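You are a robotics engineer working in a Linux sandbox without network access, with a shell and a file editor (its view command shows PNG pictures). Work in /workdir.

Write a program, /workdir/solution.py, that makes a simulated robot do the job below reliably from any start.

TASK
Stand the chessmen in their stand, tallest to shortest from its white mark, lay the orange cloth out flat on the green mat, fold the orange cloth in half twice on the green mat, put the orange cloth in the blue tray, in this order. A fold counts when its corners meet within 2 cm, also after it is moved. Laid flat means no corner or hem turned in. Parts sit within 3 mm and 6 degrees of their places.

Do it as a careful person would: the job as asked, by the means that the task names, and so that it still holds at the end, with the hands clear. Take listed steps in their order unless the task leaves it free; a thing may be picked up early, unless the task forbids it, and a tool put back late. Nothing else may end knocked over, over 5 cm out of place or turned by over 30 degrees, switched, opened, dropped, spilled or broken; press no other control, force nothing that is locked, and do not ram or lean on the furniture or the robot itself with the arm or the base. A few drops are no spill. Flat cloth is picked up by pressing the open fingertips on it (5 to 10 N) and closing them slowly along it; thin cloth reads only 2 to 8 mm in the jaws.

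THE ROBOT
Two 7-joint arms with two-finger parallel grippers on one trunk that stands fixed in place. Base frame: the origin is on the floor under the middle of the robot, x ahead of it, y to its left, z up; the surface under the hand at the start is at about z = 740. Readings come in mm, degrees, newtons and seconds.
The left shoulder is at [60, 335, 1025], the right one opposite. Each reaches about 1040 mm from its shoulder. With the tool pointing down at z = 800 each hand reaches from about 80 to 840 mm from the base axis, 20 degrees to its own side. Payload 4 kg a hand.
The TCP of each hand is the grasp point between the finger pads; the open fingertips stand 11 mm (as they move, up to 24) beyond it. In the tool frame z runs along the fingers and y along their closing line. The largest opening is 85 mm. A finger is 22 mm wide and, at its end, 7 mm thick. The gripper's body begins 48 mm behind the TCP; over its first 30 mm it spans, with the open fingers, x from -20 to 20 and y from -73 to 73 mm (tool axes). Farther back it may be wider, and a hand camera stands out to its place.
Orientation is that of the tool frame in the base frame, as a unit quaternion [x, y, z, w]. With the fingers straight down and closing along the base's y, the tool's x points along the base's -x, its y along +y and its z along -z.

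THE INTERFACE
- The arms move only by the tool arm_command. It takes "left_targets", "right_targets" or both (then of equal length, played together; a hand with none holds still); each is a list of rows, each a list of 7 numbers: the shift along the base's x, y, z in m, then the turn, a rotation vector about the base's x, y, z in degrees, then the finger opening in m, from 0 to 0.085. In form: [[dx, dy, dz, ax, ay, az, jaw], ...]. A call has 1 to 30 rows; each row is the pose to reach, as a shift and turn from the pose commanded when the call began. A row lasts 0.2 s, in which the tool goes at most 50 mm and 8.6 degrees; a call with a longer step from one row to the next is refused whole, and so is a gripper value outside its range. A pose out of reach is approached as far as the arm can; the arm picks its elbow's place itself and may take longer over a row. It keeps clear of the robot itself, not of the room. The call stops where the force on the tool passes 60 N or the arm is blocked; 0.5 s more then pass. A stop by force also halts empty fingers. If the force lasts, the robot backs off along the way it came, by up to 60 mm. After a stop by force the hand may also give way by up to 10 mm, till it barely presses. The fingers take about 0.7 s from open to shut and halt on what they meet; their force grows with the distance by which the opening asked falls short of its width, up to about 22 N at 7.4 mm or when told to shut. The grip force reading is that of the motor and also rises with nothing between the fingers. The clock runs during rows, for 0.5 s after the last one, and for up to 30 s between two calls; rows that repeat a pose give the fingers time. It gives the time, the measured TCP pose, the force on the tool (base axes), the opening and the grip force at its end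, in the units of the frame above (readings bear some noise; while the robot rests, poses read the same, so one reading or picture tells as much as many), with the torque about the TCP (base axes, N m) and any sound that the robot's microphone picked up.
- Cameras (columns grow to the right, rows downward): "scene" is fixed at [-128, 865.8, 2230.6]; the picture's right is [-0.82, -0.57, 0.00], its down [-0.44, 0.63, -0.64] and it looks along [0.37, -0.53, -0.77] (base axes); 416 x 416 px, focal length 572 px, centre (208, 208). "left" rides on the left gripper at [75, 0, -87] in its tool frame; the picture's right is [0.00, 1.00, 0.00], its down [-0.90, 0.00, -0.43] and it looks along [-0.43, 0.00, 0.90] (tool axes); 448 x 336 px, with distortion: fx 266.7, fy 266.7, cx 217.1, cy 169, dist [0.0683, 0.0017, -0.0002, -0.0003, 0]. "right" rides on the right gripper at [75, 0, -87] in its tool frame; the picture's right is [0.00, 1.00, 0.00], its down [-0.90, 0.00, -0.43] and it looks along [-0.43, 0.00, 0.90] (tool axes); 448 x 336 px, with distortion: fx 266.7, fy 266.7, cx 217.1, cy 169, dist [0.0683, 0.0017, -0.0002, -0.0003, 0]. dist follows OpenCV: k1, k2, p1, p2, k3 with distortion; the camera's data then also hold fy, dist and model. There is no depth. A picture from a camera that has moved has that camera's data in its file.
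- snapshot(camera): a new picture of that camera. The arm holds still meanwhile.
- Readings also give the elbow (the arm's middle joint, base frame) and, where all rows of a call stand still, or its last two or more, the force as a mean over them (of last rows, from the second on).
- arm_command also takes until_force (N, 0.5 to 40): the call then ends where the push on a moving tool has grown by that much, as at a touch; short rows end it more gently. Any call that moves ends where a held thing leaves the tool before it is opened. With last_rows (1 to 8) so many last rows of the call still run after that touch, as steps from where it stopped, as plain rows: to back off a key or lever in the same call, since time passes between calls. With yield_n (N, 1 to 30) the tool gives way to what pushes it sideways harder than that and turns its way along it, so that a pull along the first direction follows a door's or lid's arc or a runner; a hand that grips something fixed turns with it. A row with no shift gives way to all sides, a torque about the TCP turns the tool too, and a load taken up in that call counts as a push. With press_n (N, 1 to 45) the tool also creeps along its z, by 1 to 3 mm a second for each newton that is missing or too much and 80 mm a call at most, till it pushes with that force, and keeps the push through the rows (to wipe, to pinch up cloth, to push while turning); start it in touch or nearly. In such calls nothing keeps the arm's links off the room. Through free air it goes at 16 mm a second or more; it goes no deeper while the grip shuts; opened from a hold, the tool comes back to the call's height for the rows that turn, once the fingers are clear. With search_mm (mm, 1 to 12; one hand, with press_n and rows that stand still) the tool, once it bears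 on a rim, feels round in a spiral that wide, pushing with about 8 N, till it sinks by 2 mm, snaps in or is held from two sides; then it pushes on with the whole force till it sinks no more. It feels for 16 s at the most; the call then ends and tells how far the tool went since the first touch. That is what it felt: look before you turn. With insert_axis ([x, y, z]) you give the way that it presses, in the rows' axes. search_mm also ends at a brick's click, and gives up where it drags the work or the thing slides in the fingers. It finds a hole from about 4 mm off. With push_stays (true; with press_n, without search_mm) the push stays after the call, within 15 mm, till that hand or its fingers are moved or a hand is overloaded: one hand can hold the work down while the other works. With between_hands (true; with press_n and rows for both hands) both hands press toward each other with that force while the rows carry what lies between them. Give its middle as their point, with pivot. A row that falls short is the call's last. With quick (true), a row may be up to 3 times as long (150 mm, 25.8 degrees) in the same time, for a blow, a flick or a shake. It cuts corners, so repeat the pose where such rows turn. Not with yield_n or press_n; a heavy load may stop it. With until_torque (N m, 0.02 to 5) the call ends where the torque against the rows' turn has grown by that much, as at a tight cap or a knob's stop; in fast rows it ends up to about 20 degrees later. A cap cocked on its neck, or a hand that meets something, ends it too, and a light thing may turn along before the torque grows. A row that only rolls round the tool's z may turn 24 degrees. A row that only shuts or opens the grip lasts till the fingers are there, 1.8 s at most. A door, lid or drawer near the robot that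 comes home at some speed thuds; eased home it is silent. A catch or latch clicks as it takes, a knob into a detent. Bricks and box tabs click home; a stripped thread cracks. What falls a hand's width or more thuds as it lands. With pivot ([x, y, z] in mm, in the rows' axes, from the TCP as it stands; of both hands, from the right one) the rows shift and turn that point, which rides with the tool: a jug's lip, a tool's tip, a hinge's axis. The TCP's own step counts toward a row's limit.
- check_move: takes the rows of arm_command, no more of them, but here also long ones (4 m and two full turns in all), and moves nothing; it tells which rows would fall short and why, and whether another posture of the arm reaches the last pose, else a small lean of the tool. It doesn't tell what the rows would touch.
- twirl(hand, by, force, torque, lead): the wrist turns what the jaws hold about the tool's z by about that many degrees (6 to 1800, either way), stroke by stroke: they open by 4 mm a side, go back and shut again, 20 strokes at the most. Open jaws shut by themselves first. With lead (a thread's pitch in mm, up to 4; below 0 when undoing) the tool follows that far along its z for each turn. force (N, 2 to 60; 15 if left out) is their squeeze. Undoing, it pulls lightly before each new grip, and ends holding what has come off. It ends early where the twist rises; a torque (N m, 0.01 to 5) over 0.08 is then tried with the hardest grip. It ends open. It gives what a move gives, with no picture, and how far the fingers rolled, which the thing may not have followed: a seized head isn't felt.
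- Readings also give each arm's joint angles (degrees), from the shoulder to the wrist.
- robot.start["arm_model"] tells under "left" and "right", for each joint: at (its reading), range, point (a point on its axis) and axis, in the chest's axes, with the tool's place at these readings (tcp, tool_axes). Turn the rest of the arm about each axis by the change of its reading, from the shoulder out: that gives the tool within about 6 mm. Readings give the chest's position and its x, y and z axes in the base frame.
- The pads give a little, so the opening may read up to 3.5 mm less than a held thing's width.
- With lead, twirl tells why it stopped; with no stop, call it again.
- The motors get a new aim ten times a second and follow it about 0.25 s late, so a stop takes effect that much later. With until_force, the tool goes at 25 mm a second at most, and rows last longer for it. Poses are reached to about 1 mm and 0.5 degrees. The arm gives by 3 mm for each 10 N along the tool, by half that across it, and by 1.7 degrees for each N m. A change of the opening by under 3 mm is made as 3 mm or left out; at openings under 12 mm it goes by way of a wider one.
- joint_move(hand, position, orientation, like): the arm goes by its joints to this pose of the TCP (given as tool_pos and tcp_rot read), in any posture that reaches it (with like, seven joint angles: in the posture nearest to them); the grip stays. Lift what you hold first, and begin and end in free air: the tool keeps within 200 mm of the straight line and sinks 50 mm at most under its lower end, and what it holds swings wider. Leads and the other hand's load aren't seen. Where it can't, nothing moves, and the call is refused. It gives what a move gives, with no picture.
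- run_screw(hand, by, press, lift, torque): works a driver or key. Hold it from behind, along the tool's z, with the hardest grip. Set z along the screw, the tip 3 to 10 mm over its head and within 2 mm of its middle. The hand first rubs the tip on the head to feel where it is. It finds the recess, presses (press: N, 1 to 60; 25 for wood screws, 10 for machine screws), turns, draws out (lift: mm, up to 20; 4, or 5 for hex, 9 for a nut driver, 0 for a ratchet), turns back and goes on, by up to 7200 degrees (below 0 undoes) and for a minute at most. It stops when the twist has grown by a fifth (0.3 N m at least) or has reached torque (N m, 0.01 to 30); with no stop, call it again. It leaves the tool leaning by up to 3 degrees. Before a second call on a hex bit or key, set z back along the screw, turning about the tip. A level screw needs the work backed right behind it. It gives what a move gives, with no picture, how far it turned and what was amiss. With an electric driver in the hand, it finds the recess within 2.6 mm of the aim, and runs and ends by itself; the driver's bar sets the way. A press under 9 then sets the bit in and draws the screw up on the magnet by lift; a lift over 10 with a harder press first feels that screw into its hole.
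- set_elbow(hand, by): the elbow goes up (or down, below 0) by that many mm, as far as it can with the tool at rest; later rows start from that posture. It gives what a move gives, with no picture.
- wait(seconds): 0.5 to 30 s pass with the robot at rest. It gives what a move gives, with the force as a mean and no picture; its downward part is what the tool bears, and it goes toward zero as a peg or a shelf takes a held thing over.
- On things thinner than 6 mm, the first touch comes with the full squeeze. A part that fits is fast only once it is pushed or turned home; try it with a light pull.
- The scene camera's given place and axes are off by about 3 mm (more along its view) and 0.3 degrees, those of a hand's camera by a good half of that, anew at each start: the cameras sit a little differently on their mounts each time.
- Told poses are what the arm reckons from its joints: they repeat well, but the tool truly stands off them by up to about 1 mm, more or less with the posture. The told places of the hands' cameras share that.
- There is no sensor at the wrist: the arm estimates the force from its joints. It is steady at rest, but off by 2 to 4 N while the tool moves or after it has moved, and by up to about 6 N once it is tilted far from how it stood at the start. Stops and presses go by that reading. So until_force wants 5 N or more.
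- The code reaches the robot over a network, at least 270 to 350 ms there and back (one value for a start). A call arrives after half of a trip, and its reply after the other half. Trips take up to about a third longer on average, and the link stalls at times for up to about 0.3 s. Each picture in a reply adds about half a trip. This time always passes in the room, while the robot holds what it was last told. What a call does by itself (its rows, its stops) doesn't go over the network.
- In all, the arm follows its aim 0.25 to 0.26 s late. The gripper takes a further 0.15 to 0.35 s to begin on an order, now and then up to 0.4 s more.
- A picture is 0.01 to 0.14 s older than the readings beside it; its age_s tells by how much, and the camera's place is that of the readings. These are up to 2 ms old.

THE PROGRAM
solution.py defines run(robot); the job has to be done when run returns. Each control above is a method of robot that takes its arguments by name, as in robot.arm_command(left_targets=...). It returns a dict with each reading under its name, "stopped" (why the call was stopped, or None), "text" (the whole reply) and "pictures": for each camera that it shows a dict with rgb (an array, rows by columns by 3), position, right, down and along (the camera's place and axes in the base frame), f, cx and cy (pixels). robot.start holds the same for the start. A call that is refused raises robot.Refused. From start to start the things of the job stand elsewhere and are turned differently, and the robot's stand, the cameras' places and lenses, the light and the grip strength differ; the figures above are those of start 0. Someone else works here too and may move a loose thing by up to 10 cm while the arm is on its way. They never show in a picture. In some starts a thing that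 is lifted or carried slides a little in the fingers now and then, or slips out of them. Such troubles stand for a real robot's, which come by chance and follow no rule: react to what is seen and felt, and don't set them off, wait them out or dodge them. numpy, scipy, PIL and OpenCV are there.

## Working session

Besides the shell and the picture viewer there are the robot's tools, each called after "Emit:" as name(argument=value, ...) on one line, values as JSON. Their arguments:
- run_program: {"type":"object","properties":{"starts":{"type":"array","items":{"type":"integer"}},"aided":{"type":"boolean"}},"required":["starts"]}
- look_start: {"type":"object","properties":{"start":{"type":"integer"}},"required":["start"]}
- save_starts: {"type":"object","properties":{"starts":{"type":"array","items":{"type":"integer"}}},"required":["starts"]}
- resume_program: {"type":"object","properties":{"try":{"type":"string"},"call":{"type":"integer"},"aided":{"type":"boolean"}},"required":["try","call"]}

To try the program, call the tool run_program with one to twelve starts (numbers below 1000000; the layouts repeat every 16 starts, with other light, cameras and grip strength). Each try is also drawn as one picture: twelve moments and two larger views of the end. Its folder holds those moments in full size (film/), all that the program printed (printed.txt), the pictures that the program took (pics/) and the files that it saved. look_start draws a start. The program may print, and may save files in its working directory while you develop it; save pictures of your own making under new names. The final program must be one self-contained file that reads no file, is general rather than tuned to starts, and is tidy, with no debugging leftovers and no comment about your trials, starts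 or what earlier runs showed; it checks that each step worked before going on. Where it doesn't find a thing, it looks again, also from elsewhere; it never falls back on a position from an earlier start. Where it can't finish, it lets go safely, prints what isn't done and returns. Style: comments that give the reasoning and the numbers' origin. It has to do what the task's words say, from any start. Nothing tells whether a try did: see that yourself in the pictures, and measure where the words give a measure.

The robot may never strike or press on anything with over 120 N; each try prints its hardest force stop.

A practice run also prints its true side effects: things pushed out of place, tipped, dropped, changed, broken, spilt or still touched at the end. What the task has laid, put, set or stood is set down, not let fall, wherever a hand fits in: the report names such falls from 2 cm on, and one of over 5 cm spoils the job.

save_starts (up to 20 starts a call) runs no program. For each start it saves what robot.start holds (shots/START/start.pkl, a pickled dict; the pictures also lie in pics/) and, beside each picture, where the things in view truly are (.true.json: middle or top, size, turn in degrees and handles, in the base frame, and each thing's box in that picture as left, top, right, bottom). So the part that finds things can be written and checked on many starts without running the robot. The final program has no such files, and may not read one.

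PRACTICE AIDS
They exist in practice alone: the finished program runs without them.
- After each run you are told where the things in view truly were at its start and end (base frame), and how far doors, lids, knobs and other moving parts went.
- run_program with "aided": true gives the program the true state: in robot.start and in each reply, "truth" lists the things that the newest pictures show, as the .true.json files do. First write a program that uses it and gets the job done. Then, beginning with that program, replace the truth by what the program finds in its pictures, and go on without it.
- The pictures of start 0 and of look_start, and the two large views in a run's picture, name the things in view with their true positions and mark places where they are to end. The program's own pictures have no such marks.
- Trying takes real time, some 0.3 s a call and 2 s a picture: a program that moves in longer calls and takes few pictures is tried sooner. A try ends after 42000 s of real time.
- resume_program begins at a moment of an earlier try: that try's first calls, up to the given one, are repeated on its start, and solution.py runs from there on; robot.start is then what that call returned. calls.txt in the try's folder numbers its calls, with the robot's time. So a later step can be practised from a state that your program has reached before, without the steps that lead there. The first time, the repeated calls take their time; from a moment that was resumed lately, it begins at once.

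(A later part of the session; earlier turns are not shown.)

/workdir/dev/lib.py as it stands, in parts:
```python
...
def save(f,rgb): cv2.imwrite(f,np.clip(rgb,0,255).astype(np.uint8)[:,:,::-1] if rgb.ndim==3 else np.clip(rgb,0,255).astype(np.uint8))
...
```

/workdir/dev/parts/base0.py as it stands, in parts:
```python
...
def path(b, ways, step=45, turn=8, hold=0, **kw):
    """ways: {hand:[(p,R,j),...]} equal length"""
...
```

Emit:
run_program(starts=[220,221,287,224,225,226,228,229,230,233,234,235])

```text
start 220: the program ran to its end; ended at 3389 s after 1470 calls; force stops 0; side effects: none; picture: runs/152_start220/film.png
truly, at the start (base frame, mm): walnut display stand middle [620.0, 333.0, 750.0], turned 80.0 degrees; brass king middle [417.0, 270.0, 780.0], turned -74.0 degrees; brass queen middle [460.0, 439.0, 775.0], turned 49.0 degrees; brass bishop middle [423.0, 177.0, 770.0], turned 160.0 degrees; brass rook middle [510.0, 329.0, 765.0], turned 44.0 degrees; brass pawn middle [344.0, 212.0, 761.0], turned 3.0 degrees; brass pawn middle [513.0, 195.0, 761.0], turned -101.0 degrees; orange cloth middle [741.0, -383.0, 756.0], its own corners [[718.0, -296.0, 741.0], [638.0, -363.0, 741.0], [834.0, -431.0, 741.0], [763.0, -299.0, 743.0]], 31% lying open; green mat top [512.0, -30.0, 744.0], turned 90.0 degrees; blue tray top [436.0, -353.0, 744.0], turned 84.0 degrees; blue tray middle [436.0, -353.0, 752.0], turned -96.0 degrees; chessmen leaflet middle [786.0, 270.0, 873.0], turned -90.0 degrees
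truly, at the end (base frame, mm): walnut display stand middle [620.0, 333.0, 750.0], turned 80.0 degrees; brass king middle [602.0, 230.0, 792.0], turned -75.0 degrees; brass queen middle [610.0, 272.0, 787.0], turned 48.0 degrees; brass bishop middle [617.0, 313.0, 782.0], turned 162.0 degrees; brass rook middle [624.0, 354.0, 777.0], turned -30.0 degrees; brass pawn middle [638.0, 437.0, 773.0], turned 7.0 degrees; brass pawn middle [631.0, 396.0, 773.0], turned -103.0 degrees; orange cloth middle [435.0, -350.0, 748.0], its own corners [[374.0, -274.0, 753.0], [375.0, -271.0, 747.0], [372.0, -272.0, 747.0], [374.0, -277.0, 745.0]], 27% lying open; green mat top [512.0, -30.0, 744.0], turned 90.0 degrees; blue tray top [436.0, -353.0, 744.0], turned 84.0 degrees; blue tray middle [436.0, -353.0, 752.0], turned -96.0 degrees; red tape gun middle [409.0, 747.0, 769.0], turned 5.0 degrees
Looking again: stopped in row 3 (left hand): the held thing left the tool; the commanded pose is now the measured one.
Looking again: stopped in row 4 (left hand): the held thing left the tool; the commanded pose is now the measured one.
Looking again: stopped in row 22 (left hand): the held thing left the tool; the commanded pose is now the measured one.
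Looking again: the cloth doesn't lie neatly folded.
Looking again: stopped in row 14 (right hand): the held thing left the tool; the commanded pose is now the measured one.
Looking again: the cloth doesn't lie neatly folded.
Looking again: the cloth doesn't lie neatly folded.
All done.

start 221: the program ran to its end; ended at 2923 s after 1257 calls; force stops 0; side effects: none; picture: runs/152_start221/film.png
truly, at the start (base frame, mm): walnut display stand middle [526.0, 282.0, 750.0], turned -90.0 degrees; brass king middle [452.0, 253.0, 780.0], turned -95.0 degrees; brass queen middle [369.0, 173.0, 775.0], turned -166.0 degrees; brass bishop middle [319.0, 184.0, 770.0], turned 99.0 degrees; brass rook middle [377.0, 296.0, 765.0], turned 82.0 degrees; brass pawn middle [384.0, 125.0, 761.0], turned -10.0 degrees; brass pawn middle [346.0, 224.0, 761.0], turned -69.0 degrees; orange cloth middle [657.0, -364.0, 759.0], its own corners [[540.0, -345.0, 741.0], [588.0, -419.0, 755.0], [703.0, -331.0, 770.0], [669.0, -264.0, 748.0]], 26% lying open; green mat top [462.0, -80.0, 744.0], turned 90.0 degrees; blue tray top [425.0, -435.0, 744.0], turned 82.0 degrees; chessmen leaflet middle [736.0, 220.0, 873.0], turned -90.0 degrees; blue tray middle [425.0, -435.0, 752.0], turned -98.0 degrees
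truly, at the end (base frame, mm): walnut display stand middle [526.0, 282.0, 750.0], turned -90.0 degrees; brass king middle [525.0, 387.0, 792.0], turned -87.0 degrees; brass queen middle [526.0, 345.0, 787.0], turned -152.0 degrees; brass bishop middle [526.0, 303.0, 782.0], turned 105.0 degrees; brass rook middle [526.0, 261.0, 777.0], turned 95.0 degrees; brass pawn middle [527.0, 219.0, 773.0], turned 4.0 degrees; brass pawn middle [527.0, 177.0, 773.0], turned -62.0 degrees; orange cloth middle [428.0, -437.0, 748.0], its own corners [[375.0, -353.0, 752.0], [376.0, -352.0, 749.0], [373.0, -353.0, 748.0], [377.0, -358.0, 746.0]], 27% lying open; green mat top [462.0, -80.0, 744.0], turned 90.0 degrees; blue tray top [429.0, -440.0, 744.0], turned 79.0 degrees; blue tray middle [429.0, -440.0, 752.0], turned -101.0 degrees; red tape gun middle [358.0, 697.0, 769.0], turned 5.0 degrees
Looking again: the cloth isn't in the fingers.
Looking again: there is no room beside the right hand.
Looking again: the cloth isn't in the fingers.
Looking again: the cloth doesn't lie neatly folded.
All done.

start 287: the program ran to its end; ended at 1696 s after 784 calls; force stops 0; side effects: none; picture: runs/152_start287/film.png
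truly, at the start (base frame, mm): walnut display stand middle [581.0, 255.0, 750.0], turned -86.0 degrees; brass king middle [513.0, 174.0, 780.0], turned -118.0 degrees; brass queen middle [508.0, 242.0, 775.0], turned 51.0 degrees; brass bishop middle [392.0, 238.0, 770.0], turned 110.0 degrees; brass rook middle [653.0, 248.0, 765.0], turned -158.0 degrees; brass pawn middle [641.0, 90.0, 761.0], turned 85.0 degrees; brass pawn middle [410.0, 285.0, 761.0], turned 20.0 degrees; orange cloth middle [749.0, -473.0, 758.0], its own corners [[706.0, -395.0, 745.0], [662.0, -476.0, 758.0], [847.0, -508.0, 741.0], [745.0, -390.0, 753.0]], 28% lying open; green mat top [562.0, -130.0, 744.0], turned 90.0 degrees; blue tray top [511.0, -456.0, 744.0], turned 79.0 degrees; blue tray middle [511.0, -456.0, 752.0], turned -101.0 degrees
truly, at the end (base frame, mm): walnut display stand middle [581.0, 255.0, 750.0], turned -86.0 degrees; brass king middle [573.0, 360.0, 792.0], turned -105.0 degrees; brass queen middle [576.0, 318.0, 787.0], turned 65.0 degrees; brass bishop middle [579.0, 276.0, 782.0], turned -77.0 degrees; brass rook middle [583.0, 234.0, 777.0], turned -140.0 degrees; brass pawn middle [588.0, 150.0, 773.0], turned 99.0 degrees; brass pawn middle [585.0, 192.0, 773.0], turned 38.0 degrees; orange cloth middle [511.0, -452.0, 748.0], its own corners [[456.0, -368.0, 750.0], [462.0, -369.0, 750.0], [461.0, -371.0, 752.0], [455.0, -376.0, 745.0]], 27% lying open; blue tray top [511.0, -456.0, 744.0], turned 79.0 degrees; blue tray middle [511.0, -456.0, 752.0], turned -101.0 degrees; red tape gun middle [458.0, 647.0, 769.0], turned 5.0 degrees
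Looking again: stopped in row 5 (left hand): the held thing left the tool; the commanded pose is now the measured one.
Looking again: the bishop isn't where it was.
Looking again: stopped in row 14 (right hand): the held thing left the tool; the commanded pose is now the measured one.
All done.

start 224: the program ran to its end; ended at 960 s after 467 calls; force stops 0; side effects: none; picture: runs/152_start224/film.png
truly, at the start (base frame, mm): walnut display stand middle [554.0, 265.0, 750.0], turned -87.0 degrees; brass king middle [433.0, 175.0, 780.0], turned -81.0 degrees; brass queen middle [381.0, 147.0, 775.0], turned 129.0 degrees; brass bishop middle [622.0, 199.0, 770.0], turned -60.0 degrees; brass rook middle [492.0, 254.0, 765.0], turned 3.0 degrees; brass pawn middle [489.0, 160.0, 761.0], turned -56.0 degrees; brass pawn middle [449.0, 334.0, 761.0], turned 17.0 degrees; orange cloth middle [748.0, -396.0, 759.0], its own corners [[668.0, -360.0, 741.0], [669.0, -449.0, 754.0], [839.0, -385.0, 751.0], [753.0, -307.0, 746.0]], 31% lying open; green mat top [512.0, -80.0, 744.0], turned 90.0 degrees; blue tray top [483.0, -405.0, 744.0], turned 93.0 degrees; chessmen leaflet middle [786.0, 220.0, 873.0], turned -90.0 degrees; blue tray middle [483.0, -405.0, 752.0], turned -87.0 degrees
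truly, at the end (base frame, mm): walnut display stand middle [554.0, 265.0, 750.0], turned -87.0 degrees; brass king middle [549.0, 370.0, 792.0], turned -68.0 degrees; brass queen middle [551.0, 328.0, 787.0], turned 138.0 degrees; brass bishop middle [553.0, 287.0, 782.0], turned 139.0 degrees; brass rook middle [555.0, 245.0, 777.0], turned 13.0 degrees; brass pawn middle [557.0, 203.0, 773.0], turned -43.0 degrees; brass pawn middle [560.0, 160.0, 773.0], turned 28.0 degrees; orange cloth middle [481.0, -401.0, 748.0], its own corners [[407.0, -333.0, 747.0], [411.0, -332.0, 748.0], [409.0, -334.0, 749.0], [409.0, -338.0, 745.0]], 27% lying open; green mat top [512.0, -80.0, 744.0], turned 90.0 degrees; blue tray top [483.0, -405.0, 744.0], turned 93.0 degrees; blue tray middle [483.0, -405.0, 752.0], turned -87.0 degrees
Looking again: stopped in row 3 (left hand): the held thing left the tool; the commanded pose is now the measured one.
Looking again: stopped in row 5 (left hand): the held thing left the tool; the commanded pose is now the measured one.
All done.

start 225: the program ran to its end; ended at 941 s after 422 calls; force stops 0; side effects: none; picture: runs/152_start225/film.png
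truly, at the start (base frame, mm): walnut display stand middle [588.0, 250.0, 750.0], turned -93.0 degrees; brass king middle [432.0, 146.0, 780.0], turned -103.0 degrees; brass queen middle [446.0, 99.0, 775.0], turned 20.0 degrees; brass bishop middle [511.0, 252.0, 770.0], turned 147.0 degrees; brass rook middle [691.0, 120.0, 765.0], turned 0.0 degrees; brass pawn middle [395.0, 243.0, 761.0], turned -156.0 degrees; brass pawn middle [639.0, 93.0, 761.0], turned 7.0 degrees; orange cloth middle [746.0, -413.0, 760.0], its own corners [[632.0, -375.0, 763.0], [663.0, -449.0, 753.0], [861.0, -411.0, 741.0], [727.0, -330.0, 754.0]], 29% lying open; green mat top [562.0, -130.0, 744.0], turned 90.0 degrees; blue tray top [492.0, -479.0, 744.0], turned 97.0 degrees; chessmen leaflet middle [836.0, 170.0, 873.0], turned -90.0 degrees; blue tray middle [492.0, -479.0, 752.0], turned -83.0 degrees
truly, at the end (base frame, mm): walnut display stand middle [588.0, 250.0, 750.0], turned -93.0 degrees; brass king middle [594.0, 355.0, 792.0], turned -94.0 degrees; brass queen middle [592.0, 313.0, 787.0], turned 29.0 degrees; brass bishop middle [589.0, 271.0, 782.0], turned 150.0 degrees; brass rook middle [587.0, 230.0, 777.0], turned 7.0 degrees; brass pawn middle [584.0, 187.0, 773.0], turned -153.0 degrees; brass pawn middle [583.0, 146.0, 773.0], turned 15.0 degrees; orange cloth middle [491.0, -478.0, 748.0], its own corners [[420.0, -411.0, 753.0], [419.0, -409.0, 750.0], [418.0, -412.0, 747.0], [418.0, -418.0, 745.0]], 26% lying open; blue tray top [492.0, -479.0, 744.0], turned 97.0 degrees; blue tray middle [492.0, -479.0, 752.0], turned -83.0 degrees; red tape gun middle [458.0, 647.0, 769.0], turned 5.0 degrees
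truly, parts that move: brown carton right top flap turns from 90 (shut) to 0 (open) degrees: -0 at the start, -0 to -0 on the way, -0 at the end
All done.

start 226: the program ran to its end; ended at 1162 s after 509 calls; force stops 0; side effects: none; picture: runs/152_start226/film.png
truly, at the start (base frame, mm): walnut display stand middle [564.0, 392.0, 750.0], turned -107.0 degrees; brass king middle [429.0, 331.0, 780.0], turned -112.0 degrees; brass queen middle [379.0, 227.0, 775.0], turned -27.0 degrees; brass bishop middle [470.0, 264.0, 770.0], turned 26.0 degrees; brass rook middle [381.0, 334.0, 765.0], turned -32.0 degrees; brass pawn middle [333.0, 231.0, 761.0], turned 56.0 degrees; brass pawn middle [425.0, 479.0, 761.0], turned -101.0 degrees; orange cloth middle [726.0, -320.0, 758.0], its own corners [[649.0, -272.0, 743.0], [640.0, -360.0, 753.0], [825.0, -323.0, 743.0], [736.0, -219.0, 743.0]], 32% lying open; green mat top [512.0, 20.0, 744.0], turned 90.0 degrees; blue tray top [431.0, -339.0, 744.0], turned 94.0 degrees; chessmen leaflet middle [786.0, 320.0, 873.0], turned -90.0 degrees; blue tray middle [431.0, -339.0, 752.0], turned -86.0 degrees
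truly, at the end (base frame, mm): walnut display stand middle [564.0, 392.0, 750.0], turned -107.0 degrees; brass king middle [596.0, 492.0, 792.0], turned -120.0 degrees; brass queen middle [583.0, 452.0, 787.0], turned -30.0 degrees; brass bishop middle [571.0, 412.0, 782.0], turned 14.0 degrees; brass rook middle [558.0, 372.0, 777.0], turned -42.0 degrees; brass pawn middle [546.0, 332.0, 773.0], turned 46.0 degrees; brass pawn middle [533.0, 292.0, 773.0], turned -108.0 degrees; orange cloth middle [430.0, -335.0, 748.0], its own corners [[358.0, -268.0, 748.0], [358.0, -274.0, 745.0], [357.0, -270.0, 747.0], [359.0, -266.0, 748.0]], 27% lying open; green mat top [512.0, 20.0, 744.0], turned 90.0 degrees; blue tray top [431.0, -339.0, 744.0], turned 94.0 degrees; blue tray middle [431.0, -339.0, 752.0], turned -86.0 degrees
All done.

start 228: the program ran to its end; ended at 1825 s after 811 calls; force stops 0; side effects: none; picture: runs/152_start228/film.png
truly, at the start (base frame, mm): walnut display stand middle [528.0, 310.0, 750.0], turned -90.0 degrees; brass king middle [463.0, 319.0, 780.0], turned -123.0 degrees; brass queen middle [442.0, 188.0, 775.0], turned 179.0 degrees; brass bishop middle [415.0, 465.0, 770.0], turned 173.0 degrees; brass rook middle [634.0, 236.0, 765.0], turned 156.0 degrees; brass pawn middle [340.0, 376.0, 761.0], turned -86.0 degrees; brass pawn middle [399.0, 210.0, 761.0], turned 177.0 degrees; orange cloth middle [715.0, -356.0, 758.0], its own corners [[630.0, -298.0, 755.0], [624.0, -395.0, 753.0], [807.0, -354.0, 741.0], [764.0, -252.0, 741.0]], 32% lying open; green mat top [512.0, -30.0, 744.0], turned 90.0 degrees; blue tray top [465.0, -359.0, 744.0], turned 103.0 degrees; chessmen leaflet middle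 [786.0, 270.0, 873.0], turned -90.0 degrees; blue tray middle [465.0, -359.0, 752.0], turned -77.0 degrees
truly, at the end (base frame, mm): walnut display stand middle [528.0, 310.0, 750.0], turned -90.0 degrees; brass king middle [528.0, 416.0, 792.0], turned -111.0 degrees; brass queen middle [528.0, 374.0, 787.0], turned -170.0 degrees; brass bishop middle [528.0, 332.0, 782.0], turned -177.0 degrees; brass rook middle [528.0, 290.0, 777.0], turned 165.0 degrees; brass pawn middle [528.0, 206.0, 773.0], turned -75.0 degrees; brass pawn middle [529.0, 248.0, 773.0], turned -173.0 degrees; orange cloth middle [458.0, -356.0, 748.0], its own corners [[372.0, -307.0, 754.0], [379.0, -311.0, 761.0], [376.0, -311.0, 745.0], [377.0, -304.0, 752.0]], 27% lying open; green mat top [512.0, -30.0, 744.0], turned 90.0 degrees; blue tray top [465.0, -359.0, 744.0], turned 103.0 degrees; blue tray middle [465.0, -359.0, 752.0], turned -77.0 degrees
Looking again: the cloth doesn't lie neatly folded.
All done.

start 229: the program ran to its end; ended at 1098 s after 497 calls; force stops 0; side effects: none; picture: runs/152_start229/film.png
truly, at the start (base frame, mm): walnut display stand middle [575.0, 412.0, 750.0], turned 126.0 degrees; brass king middle [404.0, 340.0, 780.0], turned -64.0 degrees; brass queen middle [375.0, 219.0, 775.0], turned -119.0 degrees; brass bishop middle [447.0, 363.0, 770.0], turned 130.0 degrees; brass rook middle [355.0, 346.0, 765.0], turned -19.0 degrees; brass pawn middle [415.0, 408.0, 761.0], turned -140.0 degrees; brass pawn middle [352.0, 430.0, 761.0], turned 103.0 degrees; orange cloth middle [680.0, -332.0, 759.0], its own corners [[620.0, -261.0, 742.0], [585.0, -353.0, 752.0], [784.0, -364.0, 741.0], [721.0, -239.0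, 741.0]], 33% lying open; green mat top [512.0, 20.0, 744.0], turned 90.0 degrees; blue tray top [443.0, -307.0, 744.0], turned 103.0 degrees; blue tray middle [443.0, -307.0, 752.0], turned -77.0 degrees; chessmen leaflet middle [786.0, 320.0, 873.0], turned -90.0 degrees
truly, at the end (base frame, mm): walnut display stand middle [575.0, 412.0, 750.0], turned 126.0 degrees; brass king middle [636.0, 327.0, 792.0], turned -16.0 degrees; brass queen middle [612.0, 361.0, 787.0], turned -76.0 degrees; brass bishop middle [588.0, 395.0, 782.0], turned 172.0 degrees; brass rook middle [562.0, 429.0, 777.0], turned 29.0 degrees; brass pawn middle [514.0, 498.0, 773.0], turned -92.0 degrees; brass pawn middle [538.0, 463.0, 773.0], turned 150.0 degrees; orange cloth middle [442.0, -305.0, 748.0], its own corners [[364.0, -246.0, 749.0], [365.0, -246.0, 747.0], [361.0, -249.0, 746.0], [363.0, -253.0, 745.0]], 27% lying open; green mat top [512.0, 20.0, 744.0], turned 90.0 degrees; blue tray top [443.0, -307.0, 744.0], turned 103.0 degrees; blue tray middle [443.0, -307.0, 752.0], turned -77.0 degrees
All done.

start 230: the program ran to its end; ended at 1682 s after 772 calls; force stops 0; side effects: none; picture: runs/152_start230/film.png
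truly, at the start (base frame, mm): walnut display stand middle [638.0, 326.0, 750.0], turned -91.0 degrees; brass king middle [523.0, 223.0, 780.0], turned -88.0 degrees; brass queen middle [444.0, 397.0, 775.0], turned 146.0 degrees; brass bishop middle [723.0, 190.0, 770.0], turned -25.0 degrees; brass rook middle [546.0, 325.0, 765.0], turned 95.0 degrees; brass pawn middle [461.0, 261.0, 761.0], turned 45.0 degrees; brass pawn middle [699.0, 392.0, 761.0], turned -19.0 degrees; orange cloth middle [808.0, -362.0, 758.0], its own corners [[738.0, -312.0, 744.0], [715.0, -395.0, 756.0], [905.0, -367.0, 742.0], [885.0, -251.0, 741.0]], 34% lying open; green mat top [612.0, -30.0, 744.0], turned 90.0 degrees; blue tray top [559.0, -392.0, 744.0], turned 71.0 degrees; blue tray middle [559.0, -392.0, 752.0], turned -109.0 degrees; chessmen leaflet middle [886.0, 270.0, 873.0], turned -90.0 degrees
truly, at the end (base frame, mm): walnut display stand middle [638.0, 326.0, 750.0], turned -91.0 degrees; brass king middle [641.0, 432.0, 792.0], turned -81.0 degrees; brass queen middle [640.0, 389.0, 787.0], turned 152.0 degrees; brass bishop middle [638.0, 348.0, 782.0], turned -16.0 degrees; brass rook middle [637.0, 305.0, 777.0], turned 103.0 degrees; brass pawn middle [637.0, 264.0, 773.0], turned 54.0 degrees; brass pawn middle [636.0, 222.0, 773.0], turned -177.0 degrees; orange cloth middle [558.0, -389.0, 748.0], its own corners [[515.0, -300.0, 751.0], [518.0, -297.0, 750.0], [515.0, -300.0, 747.0], [514.0, -304.0, 745.0]], 27% lying open; green mat top [612.0, -30.0, 744.0], turned 90.0 degrees; blue tray top [559.0, -392.0, 744.0], turned 71.0 degrees; blue tray middle [559.0, -392.0, 752.0], turned -109.0 degrees
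Looking again: stopped in row 3 (left hand): the held thing left the tool; the commanded pose is now the measured one.
Looking again: the cloth doesn't lie neatly folded.
Looking again: the cloth doesn't lie neatly folded.
All done.

start 233: the program ran to its end; ended at 1468 s after 654 calls; force stops 0; side effects: none; picture: runs/152_start233/film.png
truly, at the start (base frame, mm): walnut display stand middle [566.0, 415.0, 750.0], turned -94.0 degrees; brass king middle [338.0, 311.0, 780.0], turned -101.0 degrees; brass queen middle [385.0, 500.0, 775.0], turned 99.0 degrees; brass bishop middle [388.0, 269.0, 770.0], turned -131.0 degrees; brass rook middle [436.0, 280.0, 765.0], turned 137.0 degrees; brass pawn middle [430.0, 342.0, 761.0], turned -76.0 degrees; brass pawn middle [488.0, 267.0, 761.0], turned -26.0 degrees; orange cloth middle [705.0, -274.0, 758.0], its own corners [[673.0, -188.0, 741.0], [610.0, -253.0, 754.0], [790.0, -328.0, 741.0], [776.0, -210.0, 745.0]], 29% lying open; green mat top [512.0, 70.0, 744.0], turned 90.0 degrees; blue tray top [437.0, -260.0, 744.0], turned 95.0 degrees; blue tray middle [437.0, -260.0, 752.0], turned -85.0 degrees; chessmen leaflet middle [786.0, 370.0, 873.0], turned -90.0 degrees
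truly, at the end (base frame, mm): walnut display stand middle [567.0, 415.0, 750.0], turned -94.0 degrees; brass queen middle [571.0, 478.0, 787.0], turned 108.0 degrees; brass bishop middle [569.0, 436.0, 782.0], turned -128.0 degrees; brass rook middle [565.0, 394.0, 777.0], turned 142.0 degrees; brass pawn middle [562.0, 352.0, 773.0], turned -65.0 degrees; brass pawn middle [559.0, 310.0, 773.0], turned -20.0 degrees; orange cloth middle [435.0, -254.0, 748.0], its own corners [[354.0, -197.0, 746.0], [358.0, -200.0, 745.0], [361.0, -192.0, 753.0], [359.0, -192.0, 746.0]], 27% lying open; green mat top [512.0, 70.0, 744.0], turned 90.0 degrees; blue tray top [437.0, -260.0, 744.0], turned 95.0 degrees; blue tray middle [437.0, -260.0, 752.0], turned -85.0 degrees
Looking again: stopped in row 6 (right hand): the held thing left the tool; the commanded pose is now the measured one.
Looking again: the cloth isn't all on the mat.
Looking again: the arms would meet.
Looking again: the arms would meet.
Looking again: the arms would meet.
Looking again: the arms would meet.
Looking again: the arms would meet.
All done.

start 234: the program ran to its end; ended at 1056 s after 473 calls; force stops 0; side effects: none; picture: runs/152_start234/film.png
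truly, at the start (base frame, mm): walnut display stand middle [637.0, 288.0, 750.0], turned -81.0 degrees; brass king middle [475.0, 138.0, 780.0], turned -68.0 degrees; brass queen middle [476.0, 380.0, 775.0], turned 122.0 degrees; brass bishop middle [550.0, 230.0, 770.0], turned -24.0 degrees; brass rook middle [550.0, 143.0, 765.0], turned 138.0 degrees; brass pawn middle [481.0, 196.0, 761.0], turned 138.0 degrees; brass pawn middle [460.0, 331.0, 761.0], turned -11.0 degrees; orange cloth middle [835.0, -335.0, 758.0], its own corners [[755.0, -290.0, 749.0], [752.0, -386.0, 751.0], [936.0, -330.0, 741.0], [875.0, -206.0, 741.0]], 35% lying open; green mat top [612.0, -80.0, 744.0], turned 90.0 degrees; blue tray top [556.0, -390.0, 744.0], turned 85.0 degrees; blue tray middle [556.0, -390.0, 752.0], turned -95.0 degrees
truly, at the end (base frame, mm): walnut display stand middle [636.0, 288.0, 750.0], turned -81.0 degrees; brass king middle [619.0, 392.0, 792.0], turned -30.0 degrees; brass queen middle [626.0, 350.0, 787.0], turned 142.0 degrees; brass bishop middle [632.0, 309.0, 782.0], turned -4.0 degrees; brass rook middle [639.0, 268.0, 777.0], turned 157.0 degrees; brass pawn middle [645.0, 226.0, 773.0], turned 158.0 degrees; brass pawn middle [652.0, 184.0, 773.0], turned 5.0 degrees; orange cloth middle [557.0, -386.0, 748.0], its own corners [[502.0, -307.0, 752.0], [497.0, -312.0, 747.0], [497.0, -307.0, 750.0], [502.0, -304.0, 750.0]], 27% lying open; green mat top [612.0, -80.0, 744.0], turned 90.0 degrees; blue tray top [556.0, -390.0, 744.0], turned 85.0 degrees; blue tray middle [556.0, -390.0, 752.0], turned -95.0 degrees
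All done.

start 235: the program ran to its end; ended at 886 s after 426 calls; force stops 0; side effects: none; picture: runs/152_start235/film.png
truly, at the start (base frame, mm): walnut display stand middle [603.0, 321.0, 750.0], turned -92.0 degrees; brass king middle [528.0, 257.0, 780.0], turned -113.0 degrees; brass queen middle [675.0, 309.0, 775.0], turned 61.0 degrees; brass bishop middle [497.0, 357.0, 770.0], turned 107.0 degrees; brass rook middle [509.0, 404.0, 765.0], turned -150.0 degrees; brass pawn middle [488.0, 209.0, 761.0], turned 68.0 degrees; brass pawn middle [432.0, 379.0, 761.0], turned 122.0 degrees; orange cloth middle [775.0, -300.0, 757.0], its own corners [[711.0, -237.0, 744.0], [679.0, -324.0, 754.0], [867.0, -311.0, 741.0], [822.0, -199.0, 742.0]], 32% lying open; green mat top [562.0, -30.0, 744.0], turned 90.0 degrees; blue tray top [511.0, -360.0, 744.0], turned 94.0 degrees; blue tray middle [511.0, -360.0, 752.0], turned -86.0 degrees; chessmen leaflet middle [836.0, 270.0, 873.0], turned -90.0 degrees
truly, at the end (base frame, mm): walnut display stand middle [603.0, 321.0, 750.0], turned -92.0 degrees; brass king middle [607.0, 426.0, 792.0], turned -104.0 degrees; brass queen middle [605.0, 384.0, 787.0], turned 68.0 degrees; brass bishop middle [604.0, 342.0, 782.0], turned 115.0 degrees; brass rook middle [602.0, 300.0, 777.0], turned -143.0 degrees; brass pawn middle [599.0, 216.0, 773.0], turned 156.0 degrees; brass pawn middle [601.0, 258.0, 773.0], turned 132.0 degrees; orange cloth middle [512.0, -357.0, 748.0], its own corners [[441.0, -290.0, 747.0], [441.0, -293.0, 745.0], [440.0, -289.0, 751.0], [440.0, -286.0, 749.0]], 27% lying open; blue tray top [511.0, -360.0, 744.0], turned 94.0 degrees; blue tray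 middle [511.0, -360.0, 752.0], turned -86.0 degrees
Looking again: stopped in row 3 (left hand): the held thing left the tool; the commanded pose is now the measured one.
All done.
```

```bash
cd /workdir && md5sum solution.py && wc -l solution.py && ls runs/152_start233 && ls runs/152_start233/pics | grep png | tail -30 && cat runs/152_start233/printed.txt | tail -40
```

```text
cb4d38c24c63895728590bda5cb50f09  solution.py
2179 solution.py
calls.txt
film
film.png
pics
printed.txt
solution.py
565_left.png
600_left.png
602_left.png
604_left.png
621_right.png
623_right.png
625_right.png
627_right.png
629_right.png
631_right.png
637_left.png
639_left.png
663_right.png
665_right.png
667_right.png
669_right.png
671_right.png
687_right.png
689_right.png
691_right.png
693_right.png
698_left.png
700_left.png
702_left.png
704_left.png
706_left.png
708_left.png
710_left.png
712_left.png
714_left.png
Looking again: stopped in row 6 (right hand): the held thing left the tool; the commanded pose is now the measured one.
Looking again: the cloth isn't all on the mat.
Looking again: the arms would meet.
Looking again: the arms would meet.
Looking again: the arms would meet.
Looking again: the arms would meet.
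Looking again: the arms would meet.
All done.
```

```bash
cd /workdir && grep -nE "open\(|pickle|truth|imwrite|\.save\(|np\.load|start [0-9]|trial|earlier run|debug|TODO" solution.py | head -20; python3 -m pyflakes solution.py 2>/dev/null | head; for d in runs/152_start*; do echo "== $d"; cat $d/printed.txt | head -40; done
```

```text
== runs/152_start220
Looking again: stopped in row 3 (left hand): the held thing left the tool; the commanded pose is now the measured one.
Looking again: stopped in row 4 (left hand): the held thing left the tool; the commanded pose is now the measured one.
Looking again: stopped in row 22 (left hand): the held thing left the tool; the commanded pose is now the measured one.
Looking again: the cloth doesn't lie neatly folded.
Looking again: stopped in row 14 (right hand): the held thing left the tool; the commanded pose is now the measured one.
Looking again: the cloth doesn't lie neatly folded.
Looking again: the cloth doesn't lie neatly folded.
All done.
== runs/152_start221
Looking again: the cloth isn't in the fingers.
Looking again: there is no room beside the right hand.
Looking again: the cloth isn't in the fingers.
Looking again: the cloth doesn't lie neatly folded.
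All done.
== runs/152_start224
Looking again: stopped in row 3 (left hand): the held thing left the tool; the commanded pose is now the measured one.
Looking again: stopped in row 5 (left hand): the held thing left the tool; the commanded pose is now the measured one.
All done.
== runs/152_start225
All done.
== runs/152_start226
All done.
== runs/152_start228
Looking again: the cloth doesn't lie neatly folded.
All done.
== runs/152_start229
All done.
== runs/152_start230
Looking again: stopped in row 3 (left hand): the held thing left the tool; the commanded pose is now the measured one.
Looking again: the cloth doesn't lie neatly folded.
Looking again: the cloth doesn't lie neatly folded.
All done.
== runs/152_start233
Looking again: stopped in row 6 (right hand): the held thing left the tool; the commanded pose is now the measured one.
Looking again: the cloth isn't all on the mat.
Looking again: the arms would meet.
Looking again: the arms would meet.
Looking again: the arms would meet.
Looking again: the arms would meet.
Looking again: the arms would meet.
All done.
== runs/152_start234
All done.
== runs/152_start235
Looking again: stopped in row 3 (left hand): the held thing left the tool; the commanded pose is now the measured one.
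All done.
== runs/152_start287
Looking again: stopped in row 5 (left hand): the held thing left the tool; the commanded pose is now the measured one.
Looking again: the bishop isn't where it was.
Looking again: stopped in row 14 (right hand): the held thing left the tool; the commanded pose is now the measured one.
All done.
```

View /workdir/runs/152_start233/film.png

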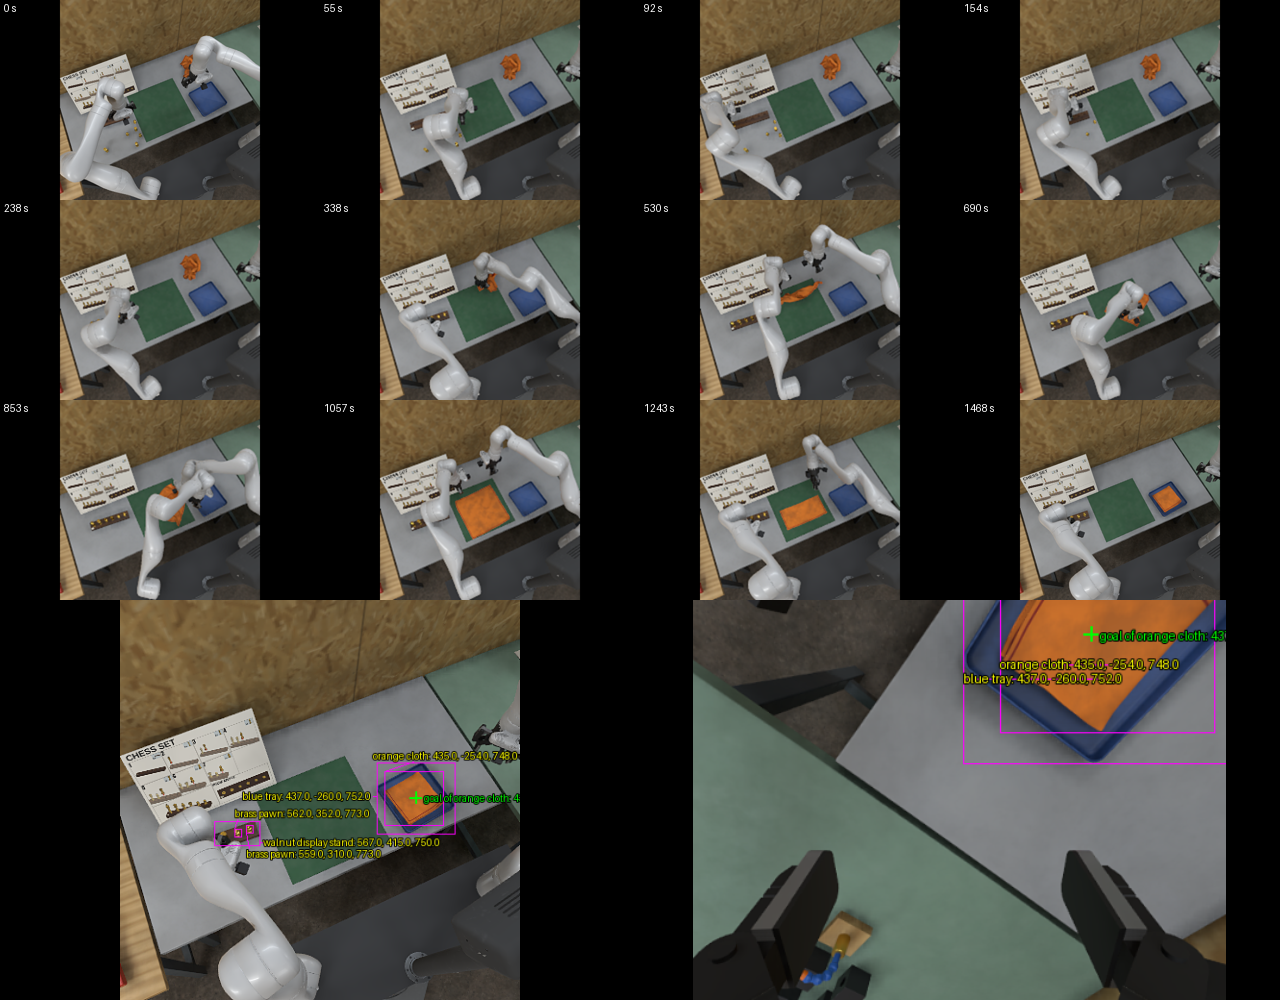

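```bash
cd /workdir && python3 -c "
from PIL import Image
fs=['698','700','702','704','706','708','710','712','714']
im=Image.new('RGB',(448*3,336*3))
for i,f in enumerate(fs):
    im.paste(Image.open(f'runs/152_start233/pics/{f}_left.png').convert('RGB'),((i%3)*448,(i//3)*336))
im.save('/tmp/end233.png')
"
```

```text
(no output)
```

View /tmp/end233.png

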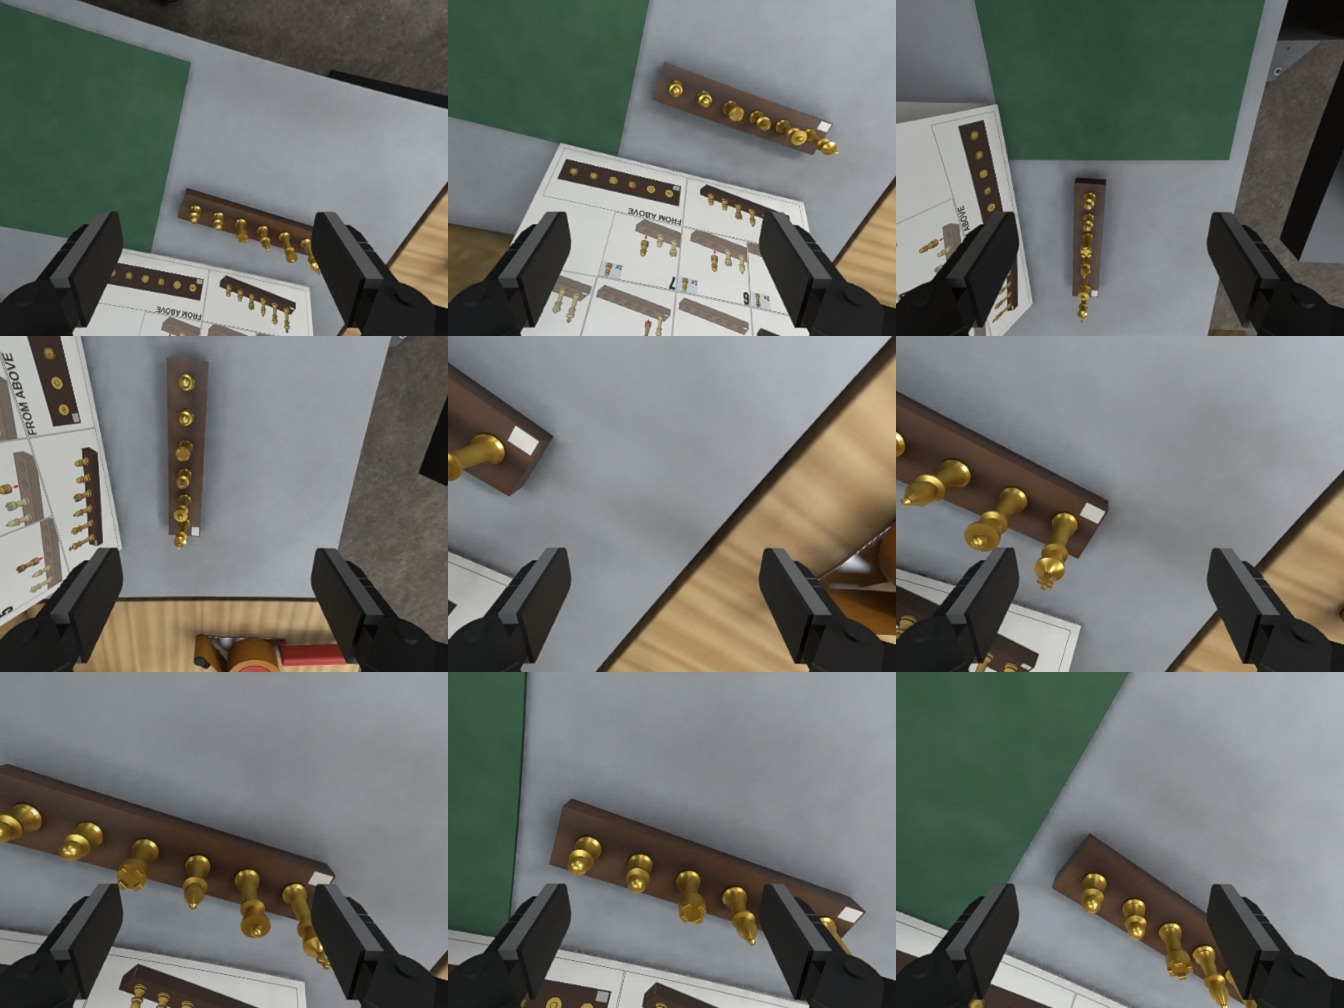

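```bash
cd /workdir && head -5 runs/152_start220/calls.txt | cut -c1-250; for d in runs/152_start*; do echo "== $d $(cmp -s $d/solution.py solution.py && echo same-file)"; grep -niE "left the tool|thud" $d/calls.txt | cut -c1-220; tail -1 $d/calls.txt | cut -c1-100; done
```

```text
1 2.2 s joint_move
2 5.0 s joint_move
3 7.8 s arm_command
4 8.1 s snapshot
5 10.4 s arm_command
== runs/152_start220 same-file
1470 3388.8 s joint_move
== runs/152_start221 same-file
1257 2922.6 s joint_move
== runs/152_start224 same-file
467 959.4 s joint_move
== runs/152_start225 same-file
422 941.2 s joint_move
== runs/152_start226 same-file
509 1161.3 s joint_move
== runs/152_start228 same-file
811 1824.4 s joint_move
== runs/152_start229 same-file
497 1097.6 s joint_move
== runs/152_start230 same-file
772 1681.5 s joint_move
== runs/152_start233 same-file
654 1467.7 s joint_move
== runs/152_start234 same-file
473 1056.1 s joint_move
== runs/152_start235 same-file
426 885.5 s joint_move
== runs/152_start287 same-file
784 1695.4 s joint_move
```

```bash
cd /workdir && cat > /tmp/sheet.py <<'E'
import sys,glob,os
from PIL import Image,ImageDraw
for s in (220,224,230,235,287):
    fs=sorted(glob.glob(f'runs/152_start{s}/pics/*_left.png'),key=lambda f:int(os.path.basename(f).split('_')[0]))
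    print(s,len(fs),[os.path.basename(f).split('_')[0] for f in fs][:80])
    fs=fs[:64]
    W,H=224,168
    im=Image.new('RGB',(W*8,H*8))
    for i,f in enumerate(fs):
        t=Image.open(f).convert('RGB').resize((W,H))
        ImageDraw.Draw(t).text((3,3),os.path.basename(f)[:4],fill=(255,0,255))
        im.paste(t,((i%8)*W,(i//8)*H))
    im.save(f'/tmp/chess{s}.png')
E
python3 /tmp/sheet.py
```

```text
220 118 ['000', '016', '018', '021', '023', '027', '030', '032', '035', '038', '040', '043', '045', '047', '050', '052', '059', '062', '070', '076', '080', '087', '093', '097', '104', '114', '116', '119', '121', '124', '126', '128', '130', '133', '135', '137', '139', '141', '144', '146', '152', '155', '162', '168', '171', '178', '189', '192', '194', '196', '199', '201', '203', '205', '207', '209', '211', '214', '216', '228', '230', '233', '235', '237', '239', '241', '243', '246', '248', '250', '253', '255', '266', '277', '282', '285', '293', '295', '297', '299']
224 90 ['000', '016', '019', '021', '024', '028', '030', '033', '035', '038', '040', '042', '045', '047', '049', '052', '058', '062', '069', '076', '079', '087', '097', '099', '101', '104', '107', '109', '111', '114', '116', '118', '120', '123', '125', '127', '130', '132', '138', '141', '148', '154', '157', '164', '170', '173', '180', '191', '194', '196', '198', '200', '203', '205', '207', '209', '211', '214', '216', '219', '231', '242', '248', '251', '261', '266', '269', '277', '279', '281', '283', '286', '288', '290', '292', '294', '325', '327', '439', '442']
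230 75 ['000', '016', '019', '021', '024', '027', '030', '033', '035', '038', '040', '042', '045', '047', '049', '052', '059', '062', '070', '076', '080', '088', '094', '097', '105', '111', '114', '121', '131', '133', '136', '138', '140', '143', '145', '147', '149', '151', '154', '156', '159', '161', '167', '170', '177', '191', '202', '208', '211', '219', '221', '223', '225', '228', '230', '232', '234', '236', '268', '270', '461', '463', '526', '528', '759', '761', '820', '822', '824', '826', '828', '830', '832', '834', '836']
235 70 ['000', '016', '019', '021', '024', '027', '030', '032', '035', '038', '040', '042', '045', '047', '050', '052', '059', '062', '070', '076', '080', '087', '094', '097', '104', '110', '114', '121', '127', '130', '137', '148', '150', '152', '154', '157', '159', '161', '163', '165', '168', '171', '173', '185', '196', '202', '205', '213', '215', '217', '219', '221', '224', '226', '228', '230', '232', '264', '266', '398', '400', '461', '463', '465', '467', '469', '471', '473', '475', '477']
287 107 ['000', '016', '019', '021', '024', '027', '030', '033', '035', '038', '040', '042', '045', '047', '050', '052', '059', '062', '070', '076', '080', '087', '093', '102', '104', '107', '109', '112', '114', '116', '119', '121', '123', '125', '128', '131', '141', '147', '149', '151', '153', '156', '158', '160', '162', '165', '167', '169', '171', '174', '179', '182', '189', '195', '198', '205', '210', '213', '221', '223', '226', '228', '230', '232', '234', '237', '239', '241', '243', '245', '247', '249', '252', '254', '266', '277', '283', '286', '293', '295']
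```

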